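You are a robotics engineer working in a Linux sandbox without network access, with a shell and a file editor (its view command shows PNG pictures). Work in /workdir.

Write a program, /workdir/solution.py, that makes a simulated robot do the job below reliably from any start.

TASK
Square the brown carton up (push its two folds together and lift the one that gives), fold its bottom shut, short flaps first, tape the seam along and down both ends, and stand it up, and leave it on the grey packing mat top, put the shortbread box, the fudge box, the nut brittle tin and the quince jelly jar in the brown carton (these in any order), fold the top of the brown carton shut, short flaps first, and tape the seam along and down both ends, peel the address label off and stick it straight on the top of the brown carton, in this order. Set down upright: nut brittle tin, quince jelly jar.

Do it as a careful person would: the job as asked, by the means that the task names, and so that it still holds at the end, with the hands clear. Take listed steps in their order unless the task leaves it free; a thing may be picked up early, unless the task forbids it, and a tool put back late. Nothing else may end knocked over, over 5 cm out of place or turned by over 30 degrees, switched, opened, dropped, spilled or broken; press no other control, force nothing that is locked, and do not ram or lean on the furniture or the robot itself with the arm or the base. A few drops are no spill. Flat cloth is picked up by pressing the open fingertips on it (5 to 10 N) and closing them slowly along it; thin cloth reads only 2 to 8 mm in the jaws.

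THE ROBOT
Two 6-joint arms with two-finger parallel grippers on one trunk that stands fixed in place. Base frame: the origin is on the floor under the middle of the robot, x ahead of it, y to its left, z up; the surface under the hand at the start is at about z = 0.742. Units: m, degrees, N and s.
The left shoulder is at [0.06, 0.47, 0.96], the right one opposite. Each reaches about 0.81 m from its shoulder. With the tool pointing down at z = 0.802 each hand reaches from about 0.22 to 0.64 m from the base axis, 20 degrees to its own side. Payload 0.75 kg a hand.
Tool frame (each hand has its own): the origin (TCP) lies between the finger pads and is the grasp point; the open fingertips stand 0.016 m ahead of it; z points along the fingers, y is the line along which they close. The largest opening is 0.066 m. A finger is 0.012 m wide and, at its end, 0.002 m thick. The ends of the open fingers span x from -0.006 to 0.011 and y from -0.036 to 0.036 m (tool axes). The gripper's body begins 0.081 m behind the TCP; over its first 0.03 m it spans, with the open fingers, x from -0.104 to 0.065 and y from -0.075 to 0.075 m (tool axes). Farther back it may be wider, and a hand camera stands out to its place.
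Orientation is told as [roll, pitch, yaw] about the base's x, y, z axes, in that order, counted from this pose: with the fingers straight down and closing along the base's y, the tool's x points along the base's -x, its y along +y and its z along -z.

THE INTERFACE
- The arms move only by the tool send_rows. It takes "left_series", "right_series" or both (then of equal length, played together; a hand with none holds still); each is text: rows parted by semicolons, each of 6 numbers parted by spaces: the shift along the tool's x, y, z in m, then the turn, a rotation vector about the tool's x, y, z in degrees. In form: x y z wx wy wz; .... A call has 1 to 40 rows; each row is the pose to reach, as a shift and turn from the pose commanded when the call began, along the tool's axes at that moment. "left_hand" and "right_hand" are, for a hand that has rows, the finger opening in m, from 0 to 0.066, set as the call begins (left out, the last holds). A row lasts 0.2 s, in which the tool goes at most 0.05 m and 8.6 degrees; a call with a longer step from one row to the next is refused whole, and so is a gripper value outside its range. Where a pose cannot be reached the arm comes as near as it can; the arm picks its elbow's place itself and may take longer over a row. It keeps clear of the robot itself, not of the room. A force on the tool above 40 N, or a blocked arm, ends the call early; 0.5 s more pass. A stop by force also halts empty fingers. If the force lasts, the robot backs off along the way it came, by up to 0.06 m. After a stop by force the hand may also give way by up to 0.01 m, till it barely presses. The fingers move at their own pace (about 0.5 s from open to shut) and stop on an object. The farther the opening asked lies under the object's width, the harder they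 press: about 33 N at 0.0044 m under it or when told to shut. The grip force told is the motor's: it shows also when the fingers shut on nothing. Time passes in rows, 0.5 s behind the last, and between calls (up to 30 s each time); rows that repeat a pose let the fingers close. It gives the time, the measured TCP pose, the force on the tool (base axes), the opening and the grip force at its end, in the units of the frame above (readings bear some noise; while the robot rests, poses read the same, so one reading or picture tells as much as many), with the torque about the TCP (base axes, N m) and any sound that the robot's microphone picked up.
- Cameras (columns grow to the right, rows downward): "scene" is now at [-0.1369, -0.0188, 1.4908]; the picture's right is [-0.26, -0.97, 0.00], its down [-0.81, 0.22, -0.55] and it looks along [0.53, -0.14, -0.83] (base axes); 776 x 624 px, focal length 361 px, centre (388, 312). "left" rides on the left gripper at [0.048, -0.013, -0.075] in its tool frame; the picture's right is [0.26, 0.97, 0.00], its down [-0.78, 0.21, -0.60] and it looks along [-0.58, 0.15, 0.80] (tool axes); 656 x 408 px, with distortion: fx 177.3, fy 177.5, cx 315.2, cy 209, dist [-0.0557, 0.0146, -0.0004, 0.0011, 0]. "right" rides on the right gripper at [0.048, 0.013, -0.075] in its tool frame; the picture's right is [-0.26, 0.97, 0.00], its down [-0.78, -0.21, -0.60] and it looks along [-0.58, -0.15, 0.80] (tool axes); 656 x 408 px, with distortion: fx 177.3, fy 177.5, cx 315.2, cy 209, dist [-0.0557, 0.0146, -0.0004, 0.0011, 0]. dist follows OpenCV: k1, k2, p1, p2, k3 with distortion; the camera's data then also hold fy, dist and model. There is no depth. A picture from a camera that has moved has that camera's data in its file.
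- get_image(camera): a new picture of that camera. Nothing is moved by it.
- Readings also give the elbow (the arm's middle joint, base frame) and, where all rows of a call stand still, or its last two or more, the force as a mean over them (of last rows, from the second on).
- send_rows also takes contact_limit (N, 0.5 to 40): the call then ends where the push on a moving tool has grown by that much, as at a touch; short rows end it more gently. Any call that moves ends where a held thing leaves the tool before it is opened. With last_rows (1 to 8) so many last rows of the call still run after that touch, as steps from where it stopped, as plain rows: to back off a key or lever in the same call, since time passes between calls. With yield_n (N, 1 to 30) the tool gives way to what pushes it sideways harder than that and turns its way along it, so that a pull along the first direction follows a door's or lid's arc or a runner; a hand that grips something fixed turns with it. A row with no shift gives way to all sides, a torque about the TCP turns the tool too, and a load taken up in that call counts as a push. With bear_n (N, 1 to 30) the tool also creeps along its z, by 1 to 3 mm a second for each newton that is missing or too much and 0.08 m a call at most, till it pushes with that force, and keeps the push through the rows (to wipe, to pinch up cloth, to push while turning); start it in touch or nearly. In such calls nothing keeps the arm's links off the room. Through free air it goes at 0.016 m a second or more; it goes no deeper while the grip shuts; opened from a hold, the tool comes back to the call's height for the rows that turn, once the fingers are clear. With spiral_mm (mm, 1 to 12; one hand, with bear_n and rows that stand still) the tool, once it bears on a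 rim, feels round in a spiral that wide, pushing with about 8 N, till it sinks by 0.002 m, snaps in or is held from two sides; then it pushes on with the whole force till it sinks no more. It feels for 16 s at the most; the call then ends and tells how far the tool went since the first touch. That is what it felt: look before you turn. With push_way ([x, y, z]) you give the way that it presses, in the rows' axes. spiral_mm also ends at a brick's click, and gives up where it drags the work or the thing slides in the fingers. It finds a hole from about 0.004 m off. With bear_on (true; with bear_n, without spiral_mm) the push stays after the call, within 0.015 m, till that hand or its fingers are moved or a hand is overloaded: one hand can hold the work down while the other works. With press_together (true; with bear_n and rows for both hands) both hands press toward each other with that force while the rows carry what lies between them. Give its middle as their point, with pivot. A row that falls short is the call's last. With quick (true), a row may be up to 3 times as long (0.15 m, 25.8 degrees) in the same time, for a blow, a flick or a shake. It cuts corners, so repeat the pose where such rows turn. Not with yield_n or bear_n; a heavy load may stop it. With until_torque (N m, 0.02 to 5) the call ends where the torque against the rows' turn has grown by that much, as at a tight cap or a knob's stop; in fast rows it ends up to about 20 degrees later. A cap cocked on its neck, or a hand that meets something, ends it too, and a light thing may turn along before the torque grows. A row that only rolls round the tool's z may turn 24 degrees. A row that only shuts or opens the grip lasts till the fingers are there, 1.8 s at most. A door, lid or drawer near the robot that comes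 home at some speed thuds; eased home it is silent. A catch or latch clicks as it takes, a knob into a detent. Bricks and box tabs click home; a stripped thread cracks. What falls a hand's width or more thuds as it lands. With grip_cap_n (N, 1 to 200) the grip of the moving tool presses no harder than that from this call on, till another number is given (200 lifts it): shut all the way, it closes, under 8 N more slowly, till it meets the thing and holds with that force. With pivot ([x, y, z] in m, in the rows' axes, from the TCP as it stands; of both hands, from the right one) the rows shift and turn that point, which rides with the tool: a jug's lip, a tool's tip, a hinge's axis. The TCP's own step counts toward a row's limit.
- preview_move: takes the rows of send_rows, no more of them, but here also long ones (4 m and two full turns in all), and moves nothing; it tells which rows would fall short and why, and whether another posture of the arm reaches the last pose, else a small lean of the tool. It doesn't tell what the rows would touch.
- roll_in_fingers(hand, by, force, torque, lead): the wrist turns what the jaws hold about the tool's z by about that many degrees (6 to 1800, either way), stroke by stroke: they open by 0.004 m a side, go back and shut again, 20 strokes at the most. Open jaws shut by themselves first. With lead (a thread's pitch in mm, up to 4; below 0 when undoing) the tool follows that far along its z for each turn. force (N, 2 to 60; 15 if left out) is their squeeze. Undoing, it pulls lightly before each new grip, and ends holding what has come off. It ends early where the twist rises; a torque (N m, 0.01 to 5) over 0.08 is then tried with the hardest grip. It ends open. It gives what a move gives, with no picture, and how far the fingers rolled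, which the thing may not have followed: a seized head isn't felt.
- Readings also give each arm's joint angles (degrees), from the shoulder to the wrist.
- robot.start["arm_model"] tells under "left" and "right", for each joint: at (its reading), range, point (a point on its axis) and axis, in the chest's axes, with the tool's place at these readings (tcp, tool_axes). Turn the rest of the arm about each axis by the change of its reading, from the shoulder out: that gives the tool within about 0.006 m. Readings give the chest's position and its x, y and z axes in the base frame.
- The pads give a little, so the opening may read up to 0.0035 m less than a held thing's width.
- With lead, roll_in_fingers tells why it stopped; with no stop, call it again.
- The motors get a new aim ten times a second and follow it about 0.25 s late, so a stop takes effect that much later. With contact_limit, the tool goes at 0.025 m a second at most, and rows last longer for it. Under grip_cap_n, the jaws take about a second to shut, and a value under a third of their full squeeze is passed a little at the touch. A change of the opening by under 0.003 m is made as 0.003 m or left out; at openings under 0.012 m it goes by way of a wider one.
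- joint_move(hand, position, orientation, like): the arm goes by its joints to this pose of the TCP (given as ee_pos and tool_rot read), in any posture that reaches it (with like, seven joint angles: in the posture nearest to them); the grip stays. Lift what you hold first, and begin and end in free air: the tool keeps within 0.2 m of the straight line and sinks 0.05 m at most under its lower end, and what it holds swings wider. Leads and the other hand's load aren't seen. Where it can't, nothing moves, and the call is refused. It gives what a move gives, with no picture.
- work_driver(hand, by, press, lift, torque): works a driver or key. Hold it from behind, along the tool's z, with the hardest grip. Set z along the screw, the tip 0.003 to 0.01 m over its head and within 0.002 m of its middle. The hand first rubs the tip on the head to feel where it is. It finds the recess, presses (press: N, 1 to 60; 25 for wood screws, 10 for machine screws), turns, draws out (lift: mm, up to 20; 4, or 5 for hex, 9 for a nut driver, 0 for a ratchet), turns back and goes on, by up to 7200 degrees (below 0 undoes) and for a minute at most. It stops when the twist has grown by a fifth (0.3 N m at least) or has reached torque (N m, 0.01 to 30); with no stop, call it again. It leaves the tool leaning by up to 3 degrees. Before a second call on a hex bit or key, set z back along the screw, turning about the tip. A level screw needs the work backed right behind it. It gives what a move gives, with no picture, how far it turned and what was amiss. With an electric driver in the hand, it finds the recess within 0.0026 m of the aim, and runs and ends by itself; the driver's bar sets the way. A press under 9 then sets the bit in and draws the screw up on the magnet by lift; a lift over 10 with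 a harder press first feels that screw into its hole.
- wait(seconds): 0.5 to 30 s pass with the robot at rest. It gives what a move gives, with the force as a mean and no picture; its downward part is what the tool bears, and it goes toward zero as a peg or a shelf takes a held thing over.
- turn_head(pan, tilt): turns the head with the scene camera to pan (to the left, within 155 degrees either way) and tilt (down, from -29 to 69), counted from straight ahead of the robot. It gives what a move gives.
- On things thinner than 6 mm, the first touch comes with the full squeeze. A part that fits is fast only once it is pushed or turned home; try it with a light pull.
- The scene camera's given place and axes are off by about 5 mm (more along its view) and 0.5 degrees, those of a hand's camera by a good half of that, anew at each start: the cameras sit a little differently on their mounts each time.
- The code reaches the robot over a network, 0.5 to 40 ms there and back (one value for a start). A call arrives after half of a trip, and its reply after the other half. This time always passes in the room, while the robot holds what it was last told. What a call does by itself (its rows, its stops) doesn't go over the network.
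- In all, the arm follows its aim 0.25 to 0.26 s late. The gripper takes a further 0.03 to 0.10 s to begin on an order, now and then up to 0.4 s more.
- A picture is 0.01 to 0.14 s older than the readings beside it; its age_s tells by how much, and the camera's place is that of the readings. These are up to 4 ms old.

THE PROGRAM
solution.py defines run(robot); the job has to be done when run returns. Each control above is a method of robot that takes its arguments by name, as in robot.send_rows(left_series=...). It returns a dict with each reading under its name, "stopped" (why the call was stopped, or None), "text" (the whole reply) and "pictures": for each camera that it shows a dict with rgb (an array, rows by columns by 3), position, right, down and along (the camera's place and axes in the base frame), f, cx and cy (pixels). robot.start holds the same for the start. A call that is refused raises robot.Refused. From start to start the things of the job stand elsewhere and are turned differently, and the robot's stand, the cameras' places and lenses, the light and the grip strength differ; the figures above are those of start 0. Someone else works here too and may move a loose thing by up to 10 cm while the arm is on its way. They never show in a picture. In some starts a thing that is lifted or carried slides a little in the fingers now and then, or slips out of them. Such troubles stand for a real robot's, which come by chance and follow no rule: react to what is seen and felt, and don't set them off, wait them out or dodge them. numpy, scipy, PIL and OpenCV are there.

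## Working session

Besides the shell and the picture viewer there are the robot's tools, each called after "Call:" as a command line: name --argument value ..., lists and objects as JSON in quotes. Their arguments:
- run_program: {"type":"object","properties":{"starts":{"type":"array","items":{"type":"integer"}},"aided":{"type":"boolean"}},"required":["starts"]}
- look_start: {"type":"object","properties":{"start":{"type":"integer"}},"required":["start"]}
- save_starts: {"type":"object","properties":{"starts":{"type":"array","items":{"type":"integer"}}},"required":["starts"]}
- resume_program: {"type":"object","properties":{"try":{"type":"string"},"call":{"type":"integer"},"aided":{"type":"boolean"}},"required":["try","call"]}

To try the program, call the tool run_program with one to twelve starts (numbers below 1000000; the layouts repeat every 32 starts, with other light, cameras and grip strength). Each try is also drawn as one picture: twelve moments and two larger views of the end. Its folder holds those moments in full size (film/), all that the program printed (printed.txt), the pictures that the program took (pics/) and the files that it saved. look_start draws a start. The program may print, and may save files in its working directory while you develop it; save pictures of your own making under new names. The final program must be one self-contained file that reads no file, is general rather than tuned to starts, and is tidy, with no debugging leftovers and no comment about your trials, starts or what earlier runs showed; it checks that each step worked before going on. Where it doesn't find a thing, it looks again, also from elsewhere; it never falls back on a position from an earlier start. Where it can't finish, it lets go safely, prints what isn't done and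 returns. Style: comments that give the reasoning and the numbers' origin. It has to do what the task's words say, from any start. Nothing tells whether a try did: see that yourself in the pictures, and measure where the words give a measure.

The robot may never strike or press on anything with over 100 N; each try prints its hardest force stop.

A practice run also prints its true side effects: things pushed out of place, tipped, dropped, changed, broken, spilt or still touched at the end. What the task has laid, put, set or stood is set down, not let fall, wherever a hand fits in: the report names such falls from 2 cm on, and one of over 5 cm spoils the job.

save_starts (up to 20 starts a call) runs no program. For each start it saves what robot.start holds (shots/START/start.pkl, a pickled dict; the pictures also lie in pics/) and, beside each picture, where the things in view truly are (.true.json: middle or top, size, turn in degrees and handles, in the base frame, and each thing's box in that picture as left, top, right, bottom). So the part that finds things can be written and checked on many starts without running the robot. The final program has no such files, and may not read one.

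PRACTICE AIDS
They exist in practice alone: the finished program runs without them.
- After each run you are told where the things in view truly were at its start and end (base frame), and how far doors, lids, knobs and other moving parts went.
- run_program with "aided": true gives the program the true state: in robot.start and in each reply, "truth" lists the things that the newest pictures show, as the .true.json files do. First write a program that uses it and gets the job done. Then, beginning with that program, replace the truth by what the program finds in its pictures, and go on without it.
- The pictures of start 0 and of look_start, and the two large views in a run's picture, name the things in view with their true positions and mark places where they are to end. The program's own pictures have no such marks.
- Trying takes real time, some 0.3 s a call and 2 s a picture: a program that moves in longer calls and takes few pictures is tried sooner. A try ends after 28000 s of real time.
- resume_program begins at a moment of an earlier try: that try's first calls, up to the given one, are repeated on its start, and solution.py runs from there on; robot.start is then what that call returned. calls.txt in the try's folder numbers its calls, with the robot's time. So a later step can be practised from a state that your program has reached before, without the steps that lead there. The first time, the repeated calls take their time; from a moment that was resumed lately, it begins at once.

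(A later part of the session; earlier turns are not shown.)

```bash
cd /workdir && ls && ls dev old tmp && wc -l dev/*.py && cat mk && cat dev/base.py
```

```text
__pycache__
dev
lg
mk
old
pics
runs
shots
solution.py
start0
tmp
dev:
base.py
carton.py
dbg.py
e1.py
e10.py
e11.py
e12.py
e13.py
e14.py
e15.py
e16.py
e17.py
e18.py
e19.py
e2.py
e20.py
e21.py
e22.py
e23.py
e24.py
e25.py
e26.py
e27.py
e28.py
e29.py
e3.py
e4.py
e5.py
e6.py
e7.py
e8.py
e9.py
fake.py
find.py
job1.py
job2.py
job3.py
job4.py
job5.py
kin.py
lib0.py
see.py
steps.py
thing.py

old:
base.py
carton.py
dbg.py
e1.py
e10.py
e11.py
e12.py
e13.py
e14.py
e15.py
e16.py
e17.py
e18.py
e19.py
e2.py
e20.py
e21.py
e22.py
e23.py
e24.py
e25.py
e26.py
e27.py
e28.py
e29.py
e3.py
e4.py
e5.py
e6.py
e7.py
e8.py
e9.py
fake.py
find.py
job1.py
job2.py
job3.py
job4.py
job5.py
kin.py
lib0.py
see.py
thing.py

tmp:
L.py
S.py
a.png
all.sh
an1.py
an2.py
an3.py
an4.py
b.png
bad_67_12_qui.png
bad_67_1_lab.png
bad_67_1_tap.png
bad_67_23_tap.png
bad_67_29_tap.png
bad_67_37_tap.png
bad_67_7_tap.png
bad_67_8_tap.png
bad_s0_qui.png
bad_s12_qui.png
bad_s13_qui.png
bad_s17_qui.png
bad_s25_fud.png
bad_s25_lab.png
bad_s25_nut.png
bad_s25_qui.png
bad_s25_sho.png
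bad_s28_qui.png
bad_s30_qui.png
bad_s4_qui.png
bad_s9_qui.png
c3.py
c_left00.png
c_left01.png
c_left02.png
c_left03.png
c_left04.png
c_left05.png
c_left06.png
c_left07.png
c_left08.png
c_left09.png
c_left10.png
c_left11.png
c_left12.png
c_left13.png
c_left14.png
c_left15.png
c_left16.png
c_left17.png
c_left18.png
c_left19.png
c_left20.png
c_left21.png
c_right00.png
c_right01.png
c_right02.png
c_right03.png
c_right04.png
c_right05.png
c_right06.png
c_right07.png
c_right08.png
c_right09.png
c_right10.png
c_right11.png
c_right12.png
c_right13.png
c_right14.png
c_right15.png
c_right16.png
c_right17.png
c_right18.png
c_right19.png
c_right20.png
c_right21.png
cal.pkl
cal1.py
cal2.py
col1.py
f1.py
f2.py
f3.py
f4.py
faces.py
fake
fit_019_start35_s60.png
fit_020_start35_end.png
fit_024_start4_E.png
fit_026_start4_G.png
fit_029_start4_E.png
fit_030_start4_cr.png
fit_035_start4_G.png
fit_035_start4_held.png
fit_038_start4_done.png
fit_042_start4_I1.png
fit_047_start4_I1.png
fit_055_start4_I1.png
fit_055_start4_I2.png
fit_055_start4_J1.png
fit_056_start4_J2.png
fit_059_start4_K.png
fit_061_start4_L3.png
fit_064_start4_M.png
fit_066_start4_end.png
fit_067_start10_scene.png
fit_067_start12_scene.png
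fit_067_start16_scene.png
fit_067_start1_scene.png
fit_067_start23_scene.png
fit_067_start29_scene.png
fit_067_start31_scene.png
fit_067_start34_scene.png
fit_067_start37_scene.png
fit_067_start7_scene.png
fit_067_start8_scene.png
g02.png
g08.png
g1.py
g14.png
g2.py
g20.png
g23.png
g24.png
g26.png
g3.py
g4.py
gun1.py
job3_keep.py
k1.py
k2.py
k3.py
k4.py
k5.py
lay.png
lay.py
log.txt
m.png
m1.png
mask_left.png
mask_right.png
mont.py
o0
o1
o1.txt
o2.txt
s1.py
s2.py
scan.py
t1.py
t2.py
t3.py
t4.py
t5.py
tile.py
   541 dev/base.py
   108 dev/carton.py
   151 dev/dbg.py
    16 dev/e1.py
    15 dev/e10.py
    20 dev/e11.py
    10 dev/e12.py
    10 dev/e13.py
    12 dev/e14.py
    26 dev/e15.py
    22 dev/e16.py
    28 dev/e17.py
    17 dev/e18.py
    24 dev/e19.py
    11 dev/e2.py
    10 dev/e20.py
    20 dev/e21.py
    22 dev/e22.py
    10 dev/e23.py
    31 dev/e24.py
    36 dev/e25.py
    36 dev/e26.py
    17 dev/e27.py
    13 dev/e28.py
    10 dev/e29.py
    20 dev/e3.py
    33 dev/e4.py
    24 dev/e5.py
    61 dev/e6.py
    56 dev/e7.py
    37 dev/e8.py
    40 dev/e9.py
    41 dev/fake.py
   120 dev/find.py
   348 dev/job1.py
    98 dev/job2.py
   103 dev/job3.py
    92 dev/job4.py
    73 dev/job5.py
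    34 dev/kin.py
    83 dev/lib0.py
   286 dev/see.py
   621 dev/steps.py
   210 dev/thing.py
  3596 total
#!/bin/bash
cd /workdir; f=""; for x in "$@"; do f="$f dev/$x.py"; done; cat dev/base.py dev/carton.py dev/dbg.py $f > solution.py; python3 -m py_compile solution.py
import math
import re
from itertools import product

import cv2
import numpy as np
from scipy.optimize import least_squares, minimize
from scipy.spatial.distance import cdist
from scipy.spatial.transform import Rotation


# ---------------------------------------------------------------- geometry

def vec(*v):
    return np.array(v, float)


EX, EY, EZ = np.eye(3)
DOWN = np.diag([-1.0, 1.0, -1.0])  # the tool's axes at roll = pitch = yaw = 0


def unit(v):
    return np.asarray(v, float) / np.linalg.norm(v)


def cos(deg):
    return math.cos(math.radians(deg))


def sin(deg):
    return math.sin(math.radians(deg))


def wrap(deg, period=360.0):
    return (deg + period / 2) % period - period / 2


def rx(deg):
    c, s = cos(deg), sin(deg)
    return np.array([[1, 0, 0], [0, c, -s], [0, s, c]])


def ry(deg):
    c, s = cos(deg), sin(deg)
    return np.array([[c, 0, s], [0, 1, 0], [-s, 0, c]])


def rz(deg):
    c, s = cos(deg), sin(deg)
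    return np.array([[c, -s, 0], [s, c, 0], [0, 0, 1]])


def turn(rotvec):
    return Rotation.from_rotvec(rotvec, degrees=True).as_matrix()


def turn_between(Ra, Rb):
    """Rotation vector (degrees, in Ra's axes) that takes Ra to Rb."""
    return Rotation.from_matrix(Ra.T @ Rb).as_rotvec(degrees=True)


def from_rpy(rpy):
    return rz(rpy[2]) @ ry(rpy[1]) @ rx(rpy[0]) @ DOWN


def to_rpy(R):
    return Rotation.from_matrix(R @ DOWN).as_euler("xyz", degrees=True)


def heading(v):
    return math.degrees(math.atan2(v[1], v[0]))


def aim(azimuth, tilt, roll=0.0):
    """Tool axes with the fingers leaning `tilt` out of the vertical toward `azimuth`.

    At roll 0 the jaws close level and the tall camera bracket (tool -x) is on the upper side.
    """
    return rz(azimuth) @ ry(-tilt) @ DOWN @ rz(roll)


def flat(azimuth):
    return vec(cos(azimuth), sin(azimuth), 0)


def tool(pointing, closing, bracket):
    """Tool axes from the fingers' direction, the jaws' line and the side for the tall bracket."""
    z = unit(pointing)
    x = unit(np.cross(closing, z))
    x = -x if x @ bracket > 0 else x
    return np.column_stack([x, np.cross(z, x), z])


def fingertip(y=0.0):
    """The end of a finger that stands `y` beside the tool's middle, in tool axes."""
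    return vec(0.002, y, 0.016)


def edgewise(azimuth, tilt, side):
    """As aim(), with one finger under the other and the bracket to the left (side 1) or right."""
    return aim(azimuth, tilt, -90 * side)


def lower_tip(R, opening):
    return fingertip(-np.sign(R[2, 1]) * (opening / 2 + 0.002))


def put(point, R, part):
    """TCP pose that puts `part` (a point in tool axes) at `point`."""
    return np.asarray(point, float) - R @ part, R


def relative(frame, pose):
    return frame[1].T @ (pose[0] - frame[0]), frame[1].T @ pose[1]


def placed(frame, pose):
    return frame[0] + frame[1] @ pose[0], frame[1] @ pose[1]


def nudged(pose, by):
    """A pose shifted (m) and turned (degrees) along its own axes by six numbers."""
    return placed(pose, (by[:3], turn(by[3:])))


# ---------------------------------------------------------------- arm model
# Link lengths and joint ranges are those of robot.start["arm_model"].

HANDS = ("left", "right")
SHOULDER = {"left": vec(0.06, 0.47, 0.96), "right": vec(0.06, -0.47, 0.96)}
SENSE = {"left": vec(-1, 1, 1, -1, 1, -1), "right": np.ones(6)}
UPPER_ARM, FOREARM, WRIST_TO_TCP = math.hypot(0.3, 0.06), 0.3, 0.2
ELBOW_KINK = math.degrees(math.atan2(0.06, 0.3))
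JOINT_LOW, JOINT_HIGH = vec(-165, -100, 20, -165, -100, -165), vec(165, 70, 170, 165, 122, 165)


def links(hand, q):
    """Elbow, wrist and TCP positions and the tool's axes at the joint angles q."""
    q = q * SENSE[hand]
    elbow = SHOULDER[hand] + (rz(q[0]) @ ry(q[1] + ELBOW_KINK))[:, 2] * UPPER_ARM
    R = rz(q[0]) @ ry(q[1] + q[2])
    wrist = elbow + R[:, 2] * FOREARM
    R = R @ rz(q[3]) @ ry(q[4]) @ rz(q[5])
    return elbow, wrist, wrist + R[:, 2] * WRIST_TO_TCP, R


def solve_joints(hand, p, R, near=None):
    """Joint angles for a TCP pose, in the posture nearest to `near`; out of reach, the arm is stretched toward it."""
    d = p - R[:, 2] * WRIST_TO_TCP - SHOULDER[hand]
    c = min(1.0, (d @ d - UPPER_ARM ** 2 - FOREARM ** 2) / (2 * UPPER_ARM * FOREARM))
    bend = math.acos(c)
    lean = math.atan2(math.hypot(d[0], d[1]), d[2])
    lean -= math.atan2(FOREARM * math.sin(bend), UPPER_ARM + FOREARM * c)
    arm = [heading(d), math.degrees(lean) - ELBOW_KINK, math.degrees(bend) + ELBOW_KINK]
    W = (rz(arm[0]) @ ry(arm[1] + arm[2])).T @ R
    pitch = math.degrees(math.acos(min(1.0, max(-1.0, W[2, 2]))))
    both = [vec(*arm, heading(s * W[:, 2]), s * pitch, heading([-s * W[2, 0], s * W[2, 1]])) * SENSE[hand]
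            for s in (1, -1)]
    if near is None:
        return both[0]
    return min((near + wrap(q - near) for q in both), key=lambda q: np.abs(q - near).sum())


def joint_margin(q):
    return min((q - JOINT_LOW).min(), (JOINT_HIGH - q).min())


def overreach(hand, p, R):
    """How far (m) a pose lies beyond the stretched arm."""
    return np.linalg.norm(p - R[:, 2] * WRIST_TO_TCP - SHOULDER[hand]) - UPPER_ARM - FOREARM


def joint_lag(hand, q, way):
    """How far (degrees) each joint rests from its command after it has moved `way` (-1 to 1).

    A soft joint sags with the weight that it bears and trails by its friction, which grows
    with that weight too. The factors are a least-squares fit to free moves of these arms.
    """
    elbow, wrist, _, R = links(hand, q)
    a = q * SENSE[hand]
    lift_axis = rz(a[0])[:, 1]
    pitch_axis = (rz(a[0]) @ ry(a[1] + a[2]) @ rz(a[3]))[:, 1]
    gripper = wrist + R[:, 2] * 0.1
    shoulder = np.cross(EZ, gripper + 0.6 * wrist + 1.2 * elbow - 2.8 * SHOULDER[hand]) @ lift_axis
    moment = np.cross(EZ, gripper - wrist)
    roll, pitch = moment @ unit(wrist - elbow) * SENSE[hand][3], moment @ pitch_axis
    sag = vec(0, 0.16 + 0.9 * shoulder, 0.53, 5.5 * roll, 2.9 * pitch - 0.07, 0.05)
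    friction = vec(0.1, 0.22 + 0.62 * abs(shoulder), 0.5, 0.12 + 2.2 * abs(roll), 0.24, 0.16)
    return sag - friction * way


STIFFNESS = vec(86, 530, 454, 21, 74, 21)  # N m a radian, from how far the joints give under a push


def joint_give(hand, q, force, point):
    """How far (degrees) the joints' command must lead for `point` to push with `force`."""
    elbow, wrist, _, R = links(hand, q)
    a = q * SENSE[hand]
    forearm = rz(a[0]) @ ry(a[1] + a[2])
    axes = np.array([EZ, forearm[:, 1], forearm[:, 1], forearm[:, 2], (forearm @ rz(a[3]))[:, 1], R[:, 2]])
    levers = point - np.array([SHOULDER[hand], SHOULDER[hand], elbow, wrist, wrist, wrist])
    return np.degrees((np.cross(levers, force) * axes).sum(axis=1) / STIFFNESS) * SENSE[hand]


# ---------------------------------------------------------------- choosing routes

TABLE, MAT = 0.740, 0.741
PLATE_EDGE, PLATE_TOP = 0.18, 0.83  # the robot's own base plate
# Outline of the gripper in tool axes: its rail, the hand camera, the tall bracket, the fingers' roots.
GRIPPER = np.array(
    [(x, y, z) for z in (-0.081, -0.111) for x in (-0.018, 0.018) for y in np.linspace(-0.075, 0.075, 7)]
    + [(x, y, z) for y in (-0.025, 0.025) for x, z in
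       ((0.065, -0.075), (0.065, -0.1), (0.04, -0.075), (-0.045, -0.115), (-0.075, -0.112), (-0.104, -0.102), (-0.112, -0.13))])


def outline(p, R):
    return p + GRIPPER @ R.T


def outside(*beyond):
    """Distance from a solid, given how far a point lies beyond each of its sides."""
    beyond = np.array(beyond)
    return np.linalg.norm(np.maximum(beyond, 0), axis=0) + np.minimum(beyond.max(axis=0), 0)


# An obstacle is a function that gives the distance of points from it.
def table(points):
    return np.minimum(points[:, 2] - TABLE, outside(points[:, 0] - PLATE_EDGE, points[:, 2] - PLATE_TOP))


def post(x, y, radius, top):
    return lambda points: outside(np.hypot(*(points[:, :2] - (x, y)).T) - radius, points[:, 2] - top)


def other_hand(*poses):
    cloud = np.vstack([outline(*pose) for pose in poses])
    return lambda points: cdist(points, cloud).min(axis=1) - 0.025


def clearance(poses, obstacles):
    """Room (m) around the gripper and around the wrist's motors, a ball of 0.06."""
    points = np.vstack([outline(*pose) for pose in poses])
    wrists = np.array([p - R[:, 2] * WRIST_TO_TCP for p, R in poses])
    return min(min(solid(points).min(), solid(wrists).min() - 0.06) for solid in (table, *obstacles))


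def rate_route(hand, poses, obstacles=(), start=None, least=-180.0):
    """How much room a route leaves (degrees in the joints, mm around the gripper), and its first posture."""
    best = (least, None)
    poses = [pose[:2] for pose in poses]
    if any(overreach(hand, *pose) > 0 for pose in poses):
        return best
    poses = poses[:1] + [pose for a, b in zip(poses, poses[1:]) for pose in between(a, b, steps_between(a, b, 0.05, 12))]
    room = 1000 * clearance(poses, obstacles)
    q = solve_joints(hand, *poses[0])
    for first in [start] if start is not None else (q, wrap(q * vec(1, 1, 1, 1, -1, 1) + vec(0, 0, 0, 180, 0, 180))):
        margin, last = room, first
        for pose in poses:
            q = solve_joints(hand, *pose, last)
            # Near its straight posture the wrist would have to whirl round: no more than 35 degrees a step.
            margin = min(margin, joint_margin(q), 35 - np.abs(q - last).max(), abs(q[4]) - 4 if q[4] * last[4] > 0 else -2.5)
            if margin <= best[0]:
                break
            last = q
        else:
            best = (margin, first)
    return best


def choose(hand, route, options, obstacles=(), enough=10, least=-3, start=None):
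    """The first option whose route leaves enough room, else the roomiest: its poses, first posture and the option."""
    best = (-180.0, None, None)
    for option in options:
        margin, q = rate_route(hand, route(*option), obstacles, start, best[0])
        if margin > best[0]:
            best = (margin, option, q)
        if margin >= enough:
            break
    note("choose", hand, route.__name__, best, route, obstacles)
    if best[0] < least:
        raise NoWay("the %s hand has no way to %s" % (hand, route.__name__.replace("_", " ")))
    return route(*best[1]), best[2], best[1]


# ---------------------------------------------------------------- moving

NO_PUSH = np.zeros((2, 3))


def pushing(pose, force, part=fingertip()):
    """A pose at which `part` of the tool pushes with `force` (N, base axes)."""
    return pose[0], pose[1], np.array([pose[1].T @ force, part])


class Stuck(Exception):
    """A step did not work."""


class NoWay(Stuck):
    """There is no route for a step, so nothing has moved."""


class Arm:
    """What is wanted of one arm (goal) and what the robot was last told (command)."""

    def __init__(self, hand):
        self.hand = hand
        self.goal = self.command = self.q = None
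        self.push = NO_PUSH
        self.way = np.zeros(6)    # the way in which each joint last moved
        self.trim = np.zeros(3)   # what the lag model misses at this place
        self.error = np.zeros(9)  # true minus read: six joint angles and the shoulder's place

    def truly(self, pose, q):
        """The true pose of something on the hand, from its read pose and the read joints."""
        p, R = placed(links(self.hand, q + self.error[:6])[2:], relative(links(self.hand, q)[2:], pose))
        return p + self.error[6:], R

    def joints_for(self, p, R, near):
        return solve_joints(self.hand, p - self.error[6:], R, near) - self.error[:6]

    def row(self, p, R, push=NO_PUSH):
        """Take the next goal; return the command that brings the soft arm there.

        With `push` (a force and a point, in tool axes) it also leans on what it touches there.
        """
        q = self.joints_for(p + self.trim, R, self.q)
        if joint_margin(q) < -12 or overreach(self.hand, p, R) > 0.02:
            raise Stuck("the %s hand cannot reach %s %s" % (self.hand, np.round(p, 3), q.round()))
        q = q.clip(np.minimum(JOINT_LOW, self.q), np.maximum(JOINT_HIGH, self.q))
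        self.goal, self.push = (p, R), push
        self.way = np.clip(self.way + (q - self.q) / 0.15, -1, 1)
        self.q = q
        lead = joint_give(self.hand, q, R @ push[0], p + R @ push[1])
        return links(self.hand, q + lead - joint_lag(self.hand, q, self.way))[2:]


class Body:
    """Both arms, and what is known of the table. Poses are (position, axes); None keeps what is there."""

    def __init__(self, robot):
        self.robot = robot
        self.now = robot.start
        self.arm = {hand: Arm(hand) for hand in HANDS}
        self.holding = False  # whether a thing that leaves the fingers matters just now
        self.mount = {camera: np.zeros(6) for camera in ("scene", *HANDS)}  # each camera's error of place and aim
        self.mat = None  # the mat's x, y and turn
        self.carton = None
        self.things = {}  # what else stands on the table, by name
        self.take_over(HANDS)

    def around(self, *but):
        """All obstacles except the carton and the things named. The instruction card stands 0.33 beyond the mat's middle."""
        def card(points):
            return outside(self.mat[0] + 0.31 - points[:, 0], points[:, 2] - 1.0)
        return [card] + [thing for name, thing in self.things.items() if name not in but]

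    def choose(self, hand, route, options, also=(), **limits):
        return choose(hand, route, options, [*self.around(), *also], **limits)

    def take_over(self, hands):
        """After a stop the robot holds the measured pose: go on from there."""
        for hand in hands:
            arm = self.arm[hand]
            arm.q, arm.way, arm.trim = self.joints(hand), np.zeros(6), np.zeros(3)
            arm.command = arm.row(*self.pose(hand))

    def pose(self, hand):
        read = vec(*self.now[hand + "_ee_pos"]), from_rpy(self.now[hand + "_tool_rot"])
        return self.arm[hand].truly(read, self.joints(hand))

    def goal(self, hand):
        return self.arm[hand].goal

    def joints(self, hand):
        return np.delete(self.now[hand + "_joint angles"], 2)

    def where(self, hand, part):
        p, R = self.pose(hand)
        return p + R @ part

    def lag(self, hand):
        """Measured minus wanted position: what the hand touches pushes it this way."""
        return self.pose(hand)[0] - self.goal(hand)[0]

    def opening(self, hand):
        return self.now[hand + "_opening"]

    def send(self, goals, jaws, options, stumbles=3):
        """Play equally long lists of goals; False if a touch that was asked for ended them."""
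        rows, source = {hand: [] for hand in goals}, []
        last = {hand: self.arm[hand].command for hand in goals}
        for index, poses in enumerate(zip(*goals.values())):
            new = {hand: self.arm[hand].row(*pose) for hand, pose in zip(goals, poses)}
            parts = max(steps_between(last[hand], new[hand], 0.048, 8.3) for hand in goals)
            for hand in goals:
                rows[hand] += between(last[hand], new[hand], parts)
            source += [index] * parts
            last = new
        for first in range(0, len(source), 40):
            call = {hand + "_hand": float(width) for hand, width in jaws.items()}
            for hand in goals:
                p0, R0 = self.arm[hand].command
                chunk = rows[hand][first:first + 40]
                call[hand + "_series"] = ";".join(
                    " ".join("%.6f" % v for v in (*(R0.T @ (p - p0)), *turn_between(R0, R))) for p, R in chunk)
                self.arm[hand].command = chunk[-1]
            self.now = self.robot.send_rows(**call, **options)
            # A row that falls a little short, or a thing that only brushed both fingers, is no reason to give up.
            stumble = re.search(r"out of reach.*?row (\d+)", self.now["text"])
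            if not self.holding and "left the tool" in (self.now["stopped"] or ""):
                stumble = re.search(r"row (\d+)", self.now["stopped"])
            if stumble or self.now["stopped"]:
                self.take_over(goals)
                if not stumble:
                    if "contact_limit" in options and "left the tool" not in self.now["stopped"]:
                        return False
                    raise Stuck(self.now["stopped"])
                if not stumbles:
                    raise Stuck("a move keeps falling short")
                reached = source[min(first + int(stumble[1]), len(source) - 1)]
                return self.send({hand: goals[hand][reached:] for hand in goals}, jaws, options, stumbles - 1)
        return True

    def move_both(self, waypoints, jaws=None, step=0.035, swing=6.5, **options):
        """Straight lines through waypoints ({hand: pose}), the hands in step with each other."""
        jaws = jaws or {}
        at = {hand: self.goal(hand) for hand in HANDS if hand in jaws or any(hand in w for w in waypoints)}
        goals = {hand: [] for hand in at}
        for waypoint in waypoints:
            to = {}
            for hand, (p0, R0) in at.items():
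                p, R = waypoint.get(hand, (None, None))[:2]
                to[hand] = (p0 if p is None else np.asarray(p, float), R0 if R is None else R)
            pushes = {hand: (waypoint[hand][2:] or (NO_PUSH,))[0] if hand in waypoint else self.arm[hand].push for hand in at}
            parts = max(max(steps_between(at[hand], to[hand], step, swing),
                            math.ceil(np.linalg.norm(pushes[hand][0] - self.arm[hand].push[0]) / 2)) for hand in at)
            for hand in at:
                ramp = np.linspace(self.arm[hand].push, pushes[hand], parts + 1)[1:]
                goals[hand] += [(*pose, push) for pose, push in zip(between(at[hand], to[hand], parts), ramp)]
                self.arm[hand].push = pushes[hand]
            at = to
        return self.send(goals, jaws, options)

    def move(self, hand, *poses, jaws=None, **options):
        return self.move_both([{hand: pose} for pose in poses], None if jaws is None else {hand: jaws}, **options)

    def shift(self, hand, by, **options):
        return self.move(hand, (self.goal(hand)[0] + by, None), **options)

    def grip(self, hand, width, **options):
        return self.move(hand, (None, None), (None, None), jaws=width, **options)

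    def settle(self, *hands, within=0.0015):
        """In free air: trim away the last millimetres between reading and goal."""
        for _ in range(3):
            off = [hand for hand in hands if np.linalg.norm(self.lag(hand)) > within]
            if not off:
                return
            for hand in off:
                self.arm[hand].trim = np.clip(self.arm[hand].trim - 0.8 * self.lag(hand), -0.015, 0.015)
            self.move_both([{hand: (None, None) for hand in off}])

    def jump(self, hand, p, R, like=None):
        """Go by the joints. This also makes the robot's command exactly known again."""
        arm = self.arm[hand]
        q = arm.joints_for(p, R, arm.q if like is None else like)
        if joint_margin(q) < -12 or overreach(hand, p, R) > 0.02:
            raise Stuck("the %s hand cannot reach %s %s" % (hand, np.round(p, 3), q.round()))
        solids = [*self.around(), self.carton] if self.carton else []

        def room(*postures):
            poses = [links(hand, at)[2:] for a, b in zip(postures, postures[1:]) for at in np.linspace(a, b, 10)]
            return min(clearance(poses, solids), *[solid(np.array([pose[0] for pose in poses])).min() - 0.03 for solid in (table, *solids)])

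        # Where the direct way sweeps close to something, or is refused, go by way of a posture with the wrist raised.
        ways = [[q]] + [[(arm.q + q) / 2 - vec(0, back, back / 3, 0, 0, 0), q] for back in (10, 25, 40)]
        enough = min(0.03, room(arm.q, arm.q) - 0.005, room(q, q) - 0.005)
        for way in sorted(ways, key=lambda way: -min(enough, room(arm.q, *way))):
            note('jump', hand, len(way), enough, room(arm.q, *way))
            if all(self.by_joints(hand, posture) for posture in way):
                return
        raise Stuck("the %s arm finds no way to %s" % (hand, np.round(p, 3)))

    def by_joints(self, hand, q):
        p, R = links(hand, q)[2:]
        try:
            self.now = self.robot.joint_move(hand=hand, position=p.tolist(), orientation=to_rpy(R).tolist(),
                                             like=np.insert(q, 2, 0.0).tolist())
        except self.robot.Refused as e:
            note("refused", hand, self.arm[hand].q.round(), q.round(), str(e)[:300])
            return False
        arm = self.arm[hand]
        arm.goal, arm.command = arm.truly((p, R), q), (p, R)
        arm.q, arm.way, arm.trim, arm.push = q, np.zeros(6), np.zeros(3), NO_PUSH
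        if self.now["stopped"]:
            self.take_over([hand])
            if self.holding or "left the tool" not in self.now["stopped"]:
                raise Stuck(self.now["stopped"])
        return not self.now["stopped"]

    def force(self, hand):
        return vec(*self.now[hand + "_wrist_force"])

    def press(self, hand, way, most, give=0.009):
        """Creep along `way` until the hand stays `give` behind or bears 18 N; False if nothing is met.

        Friction alone leaves a hand up to 5 mm behind and shows as up to 12 N, so less proves nothing.
        """
        for _ in range(math.ceil(most / 0.004)):
            self.shift(hand, 0.004 * way)
            if -self.lag(hand) @ way > give or -self.force(hand) @ way > 18:
                return True
        return False

    def glide(self, hand, by, step=0.005):
        """Move level in short steps, trimming the height after each: good to about a millimetre."""
        parts = math.ceil(np.linalg.norm(by) / step)
        for part in range(parts):
            self.shift(hand, by / parts)
            note('glide', np.round(self.lag(hand) * 1000, 1))
            if part:
                self.arm[hand].trim = self.arm[hand].trim - 0.6 * self.lag(hand)[2] * EZ

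    def wait(self, seconds):
        self.now = self.robot.wait(seconds=seconds)

    def picture(self, camera):
        return self.robot.get_image(camera=camera)["pictures"][camera]


def steps_between(a, b, step, swing):
    return max(1, math.ceil(max(np.linalg.norm(b[0] - a[0]) / step,
                                np.linalg.norm(turn_between(a[1], b[1])) / swing)))


def between(a, b, parts):
    w = turn_between(a[1], b[1])
    return [(a[0] + (b[0] - a[0]) * t, a[1] @ turn(w * t)) for t in np.arange(1, parts + 1) / parts]
```

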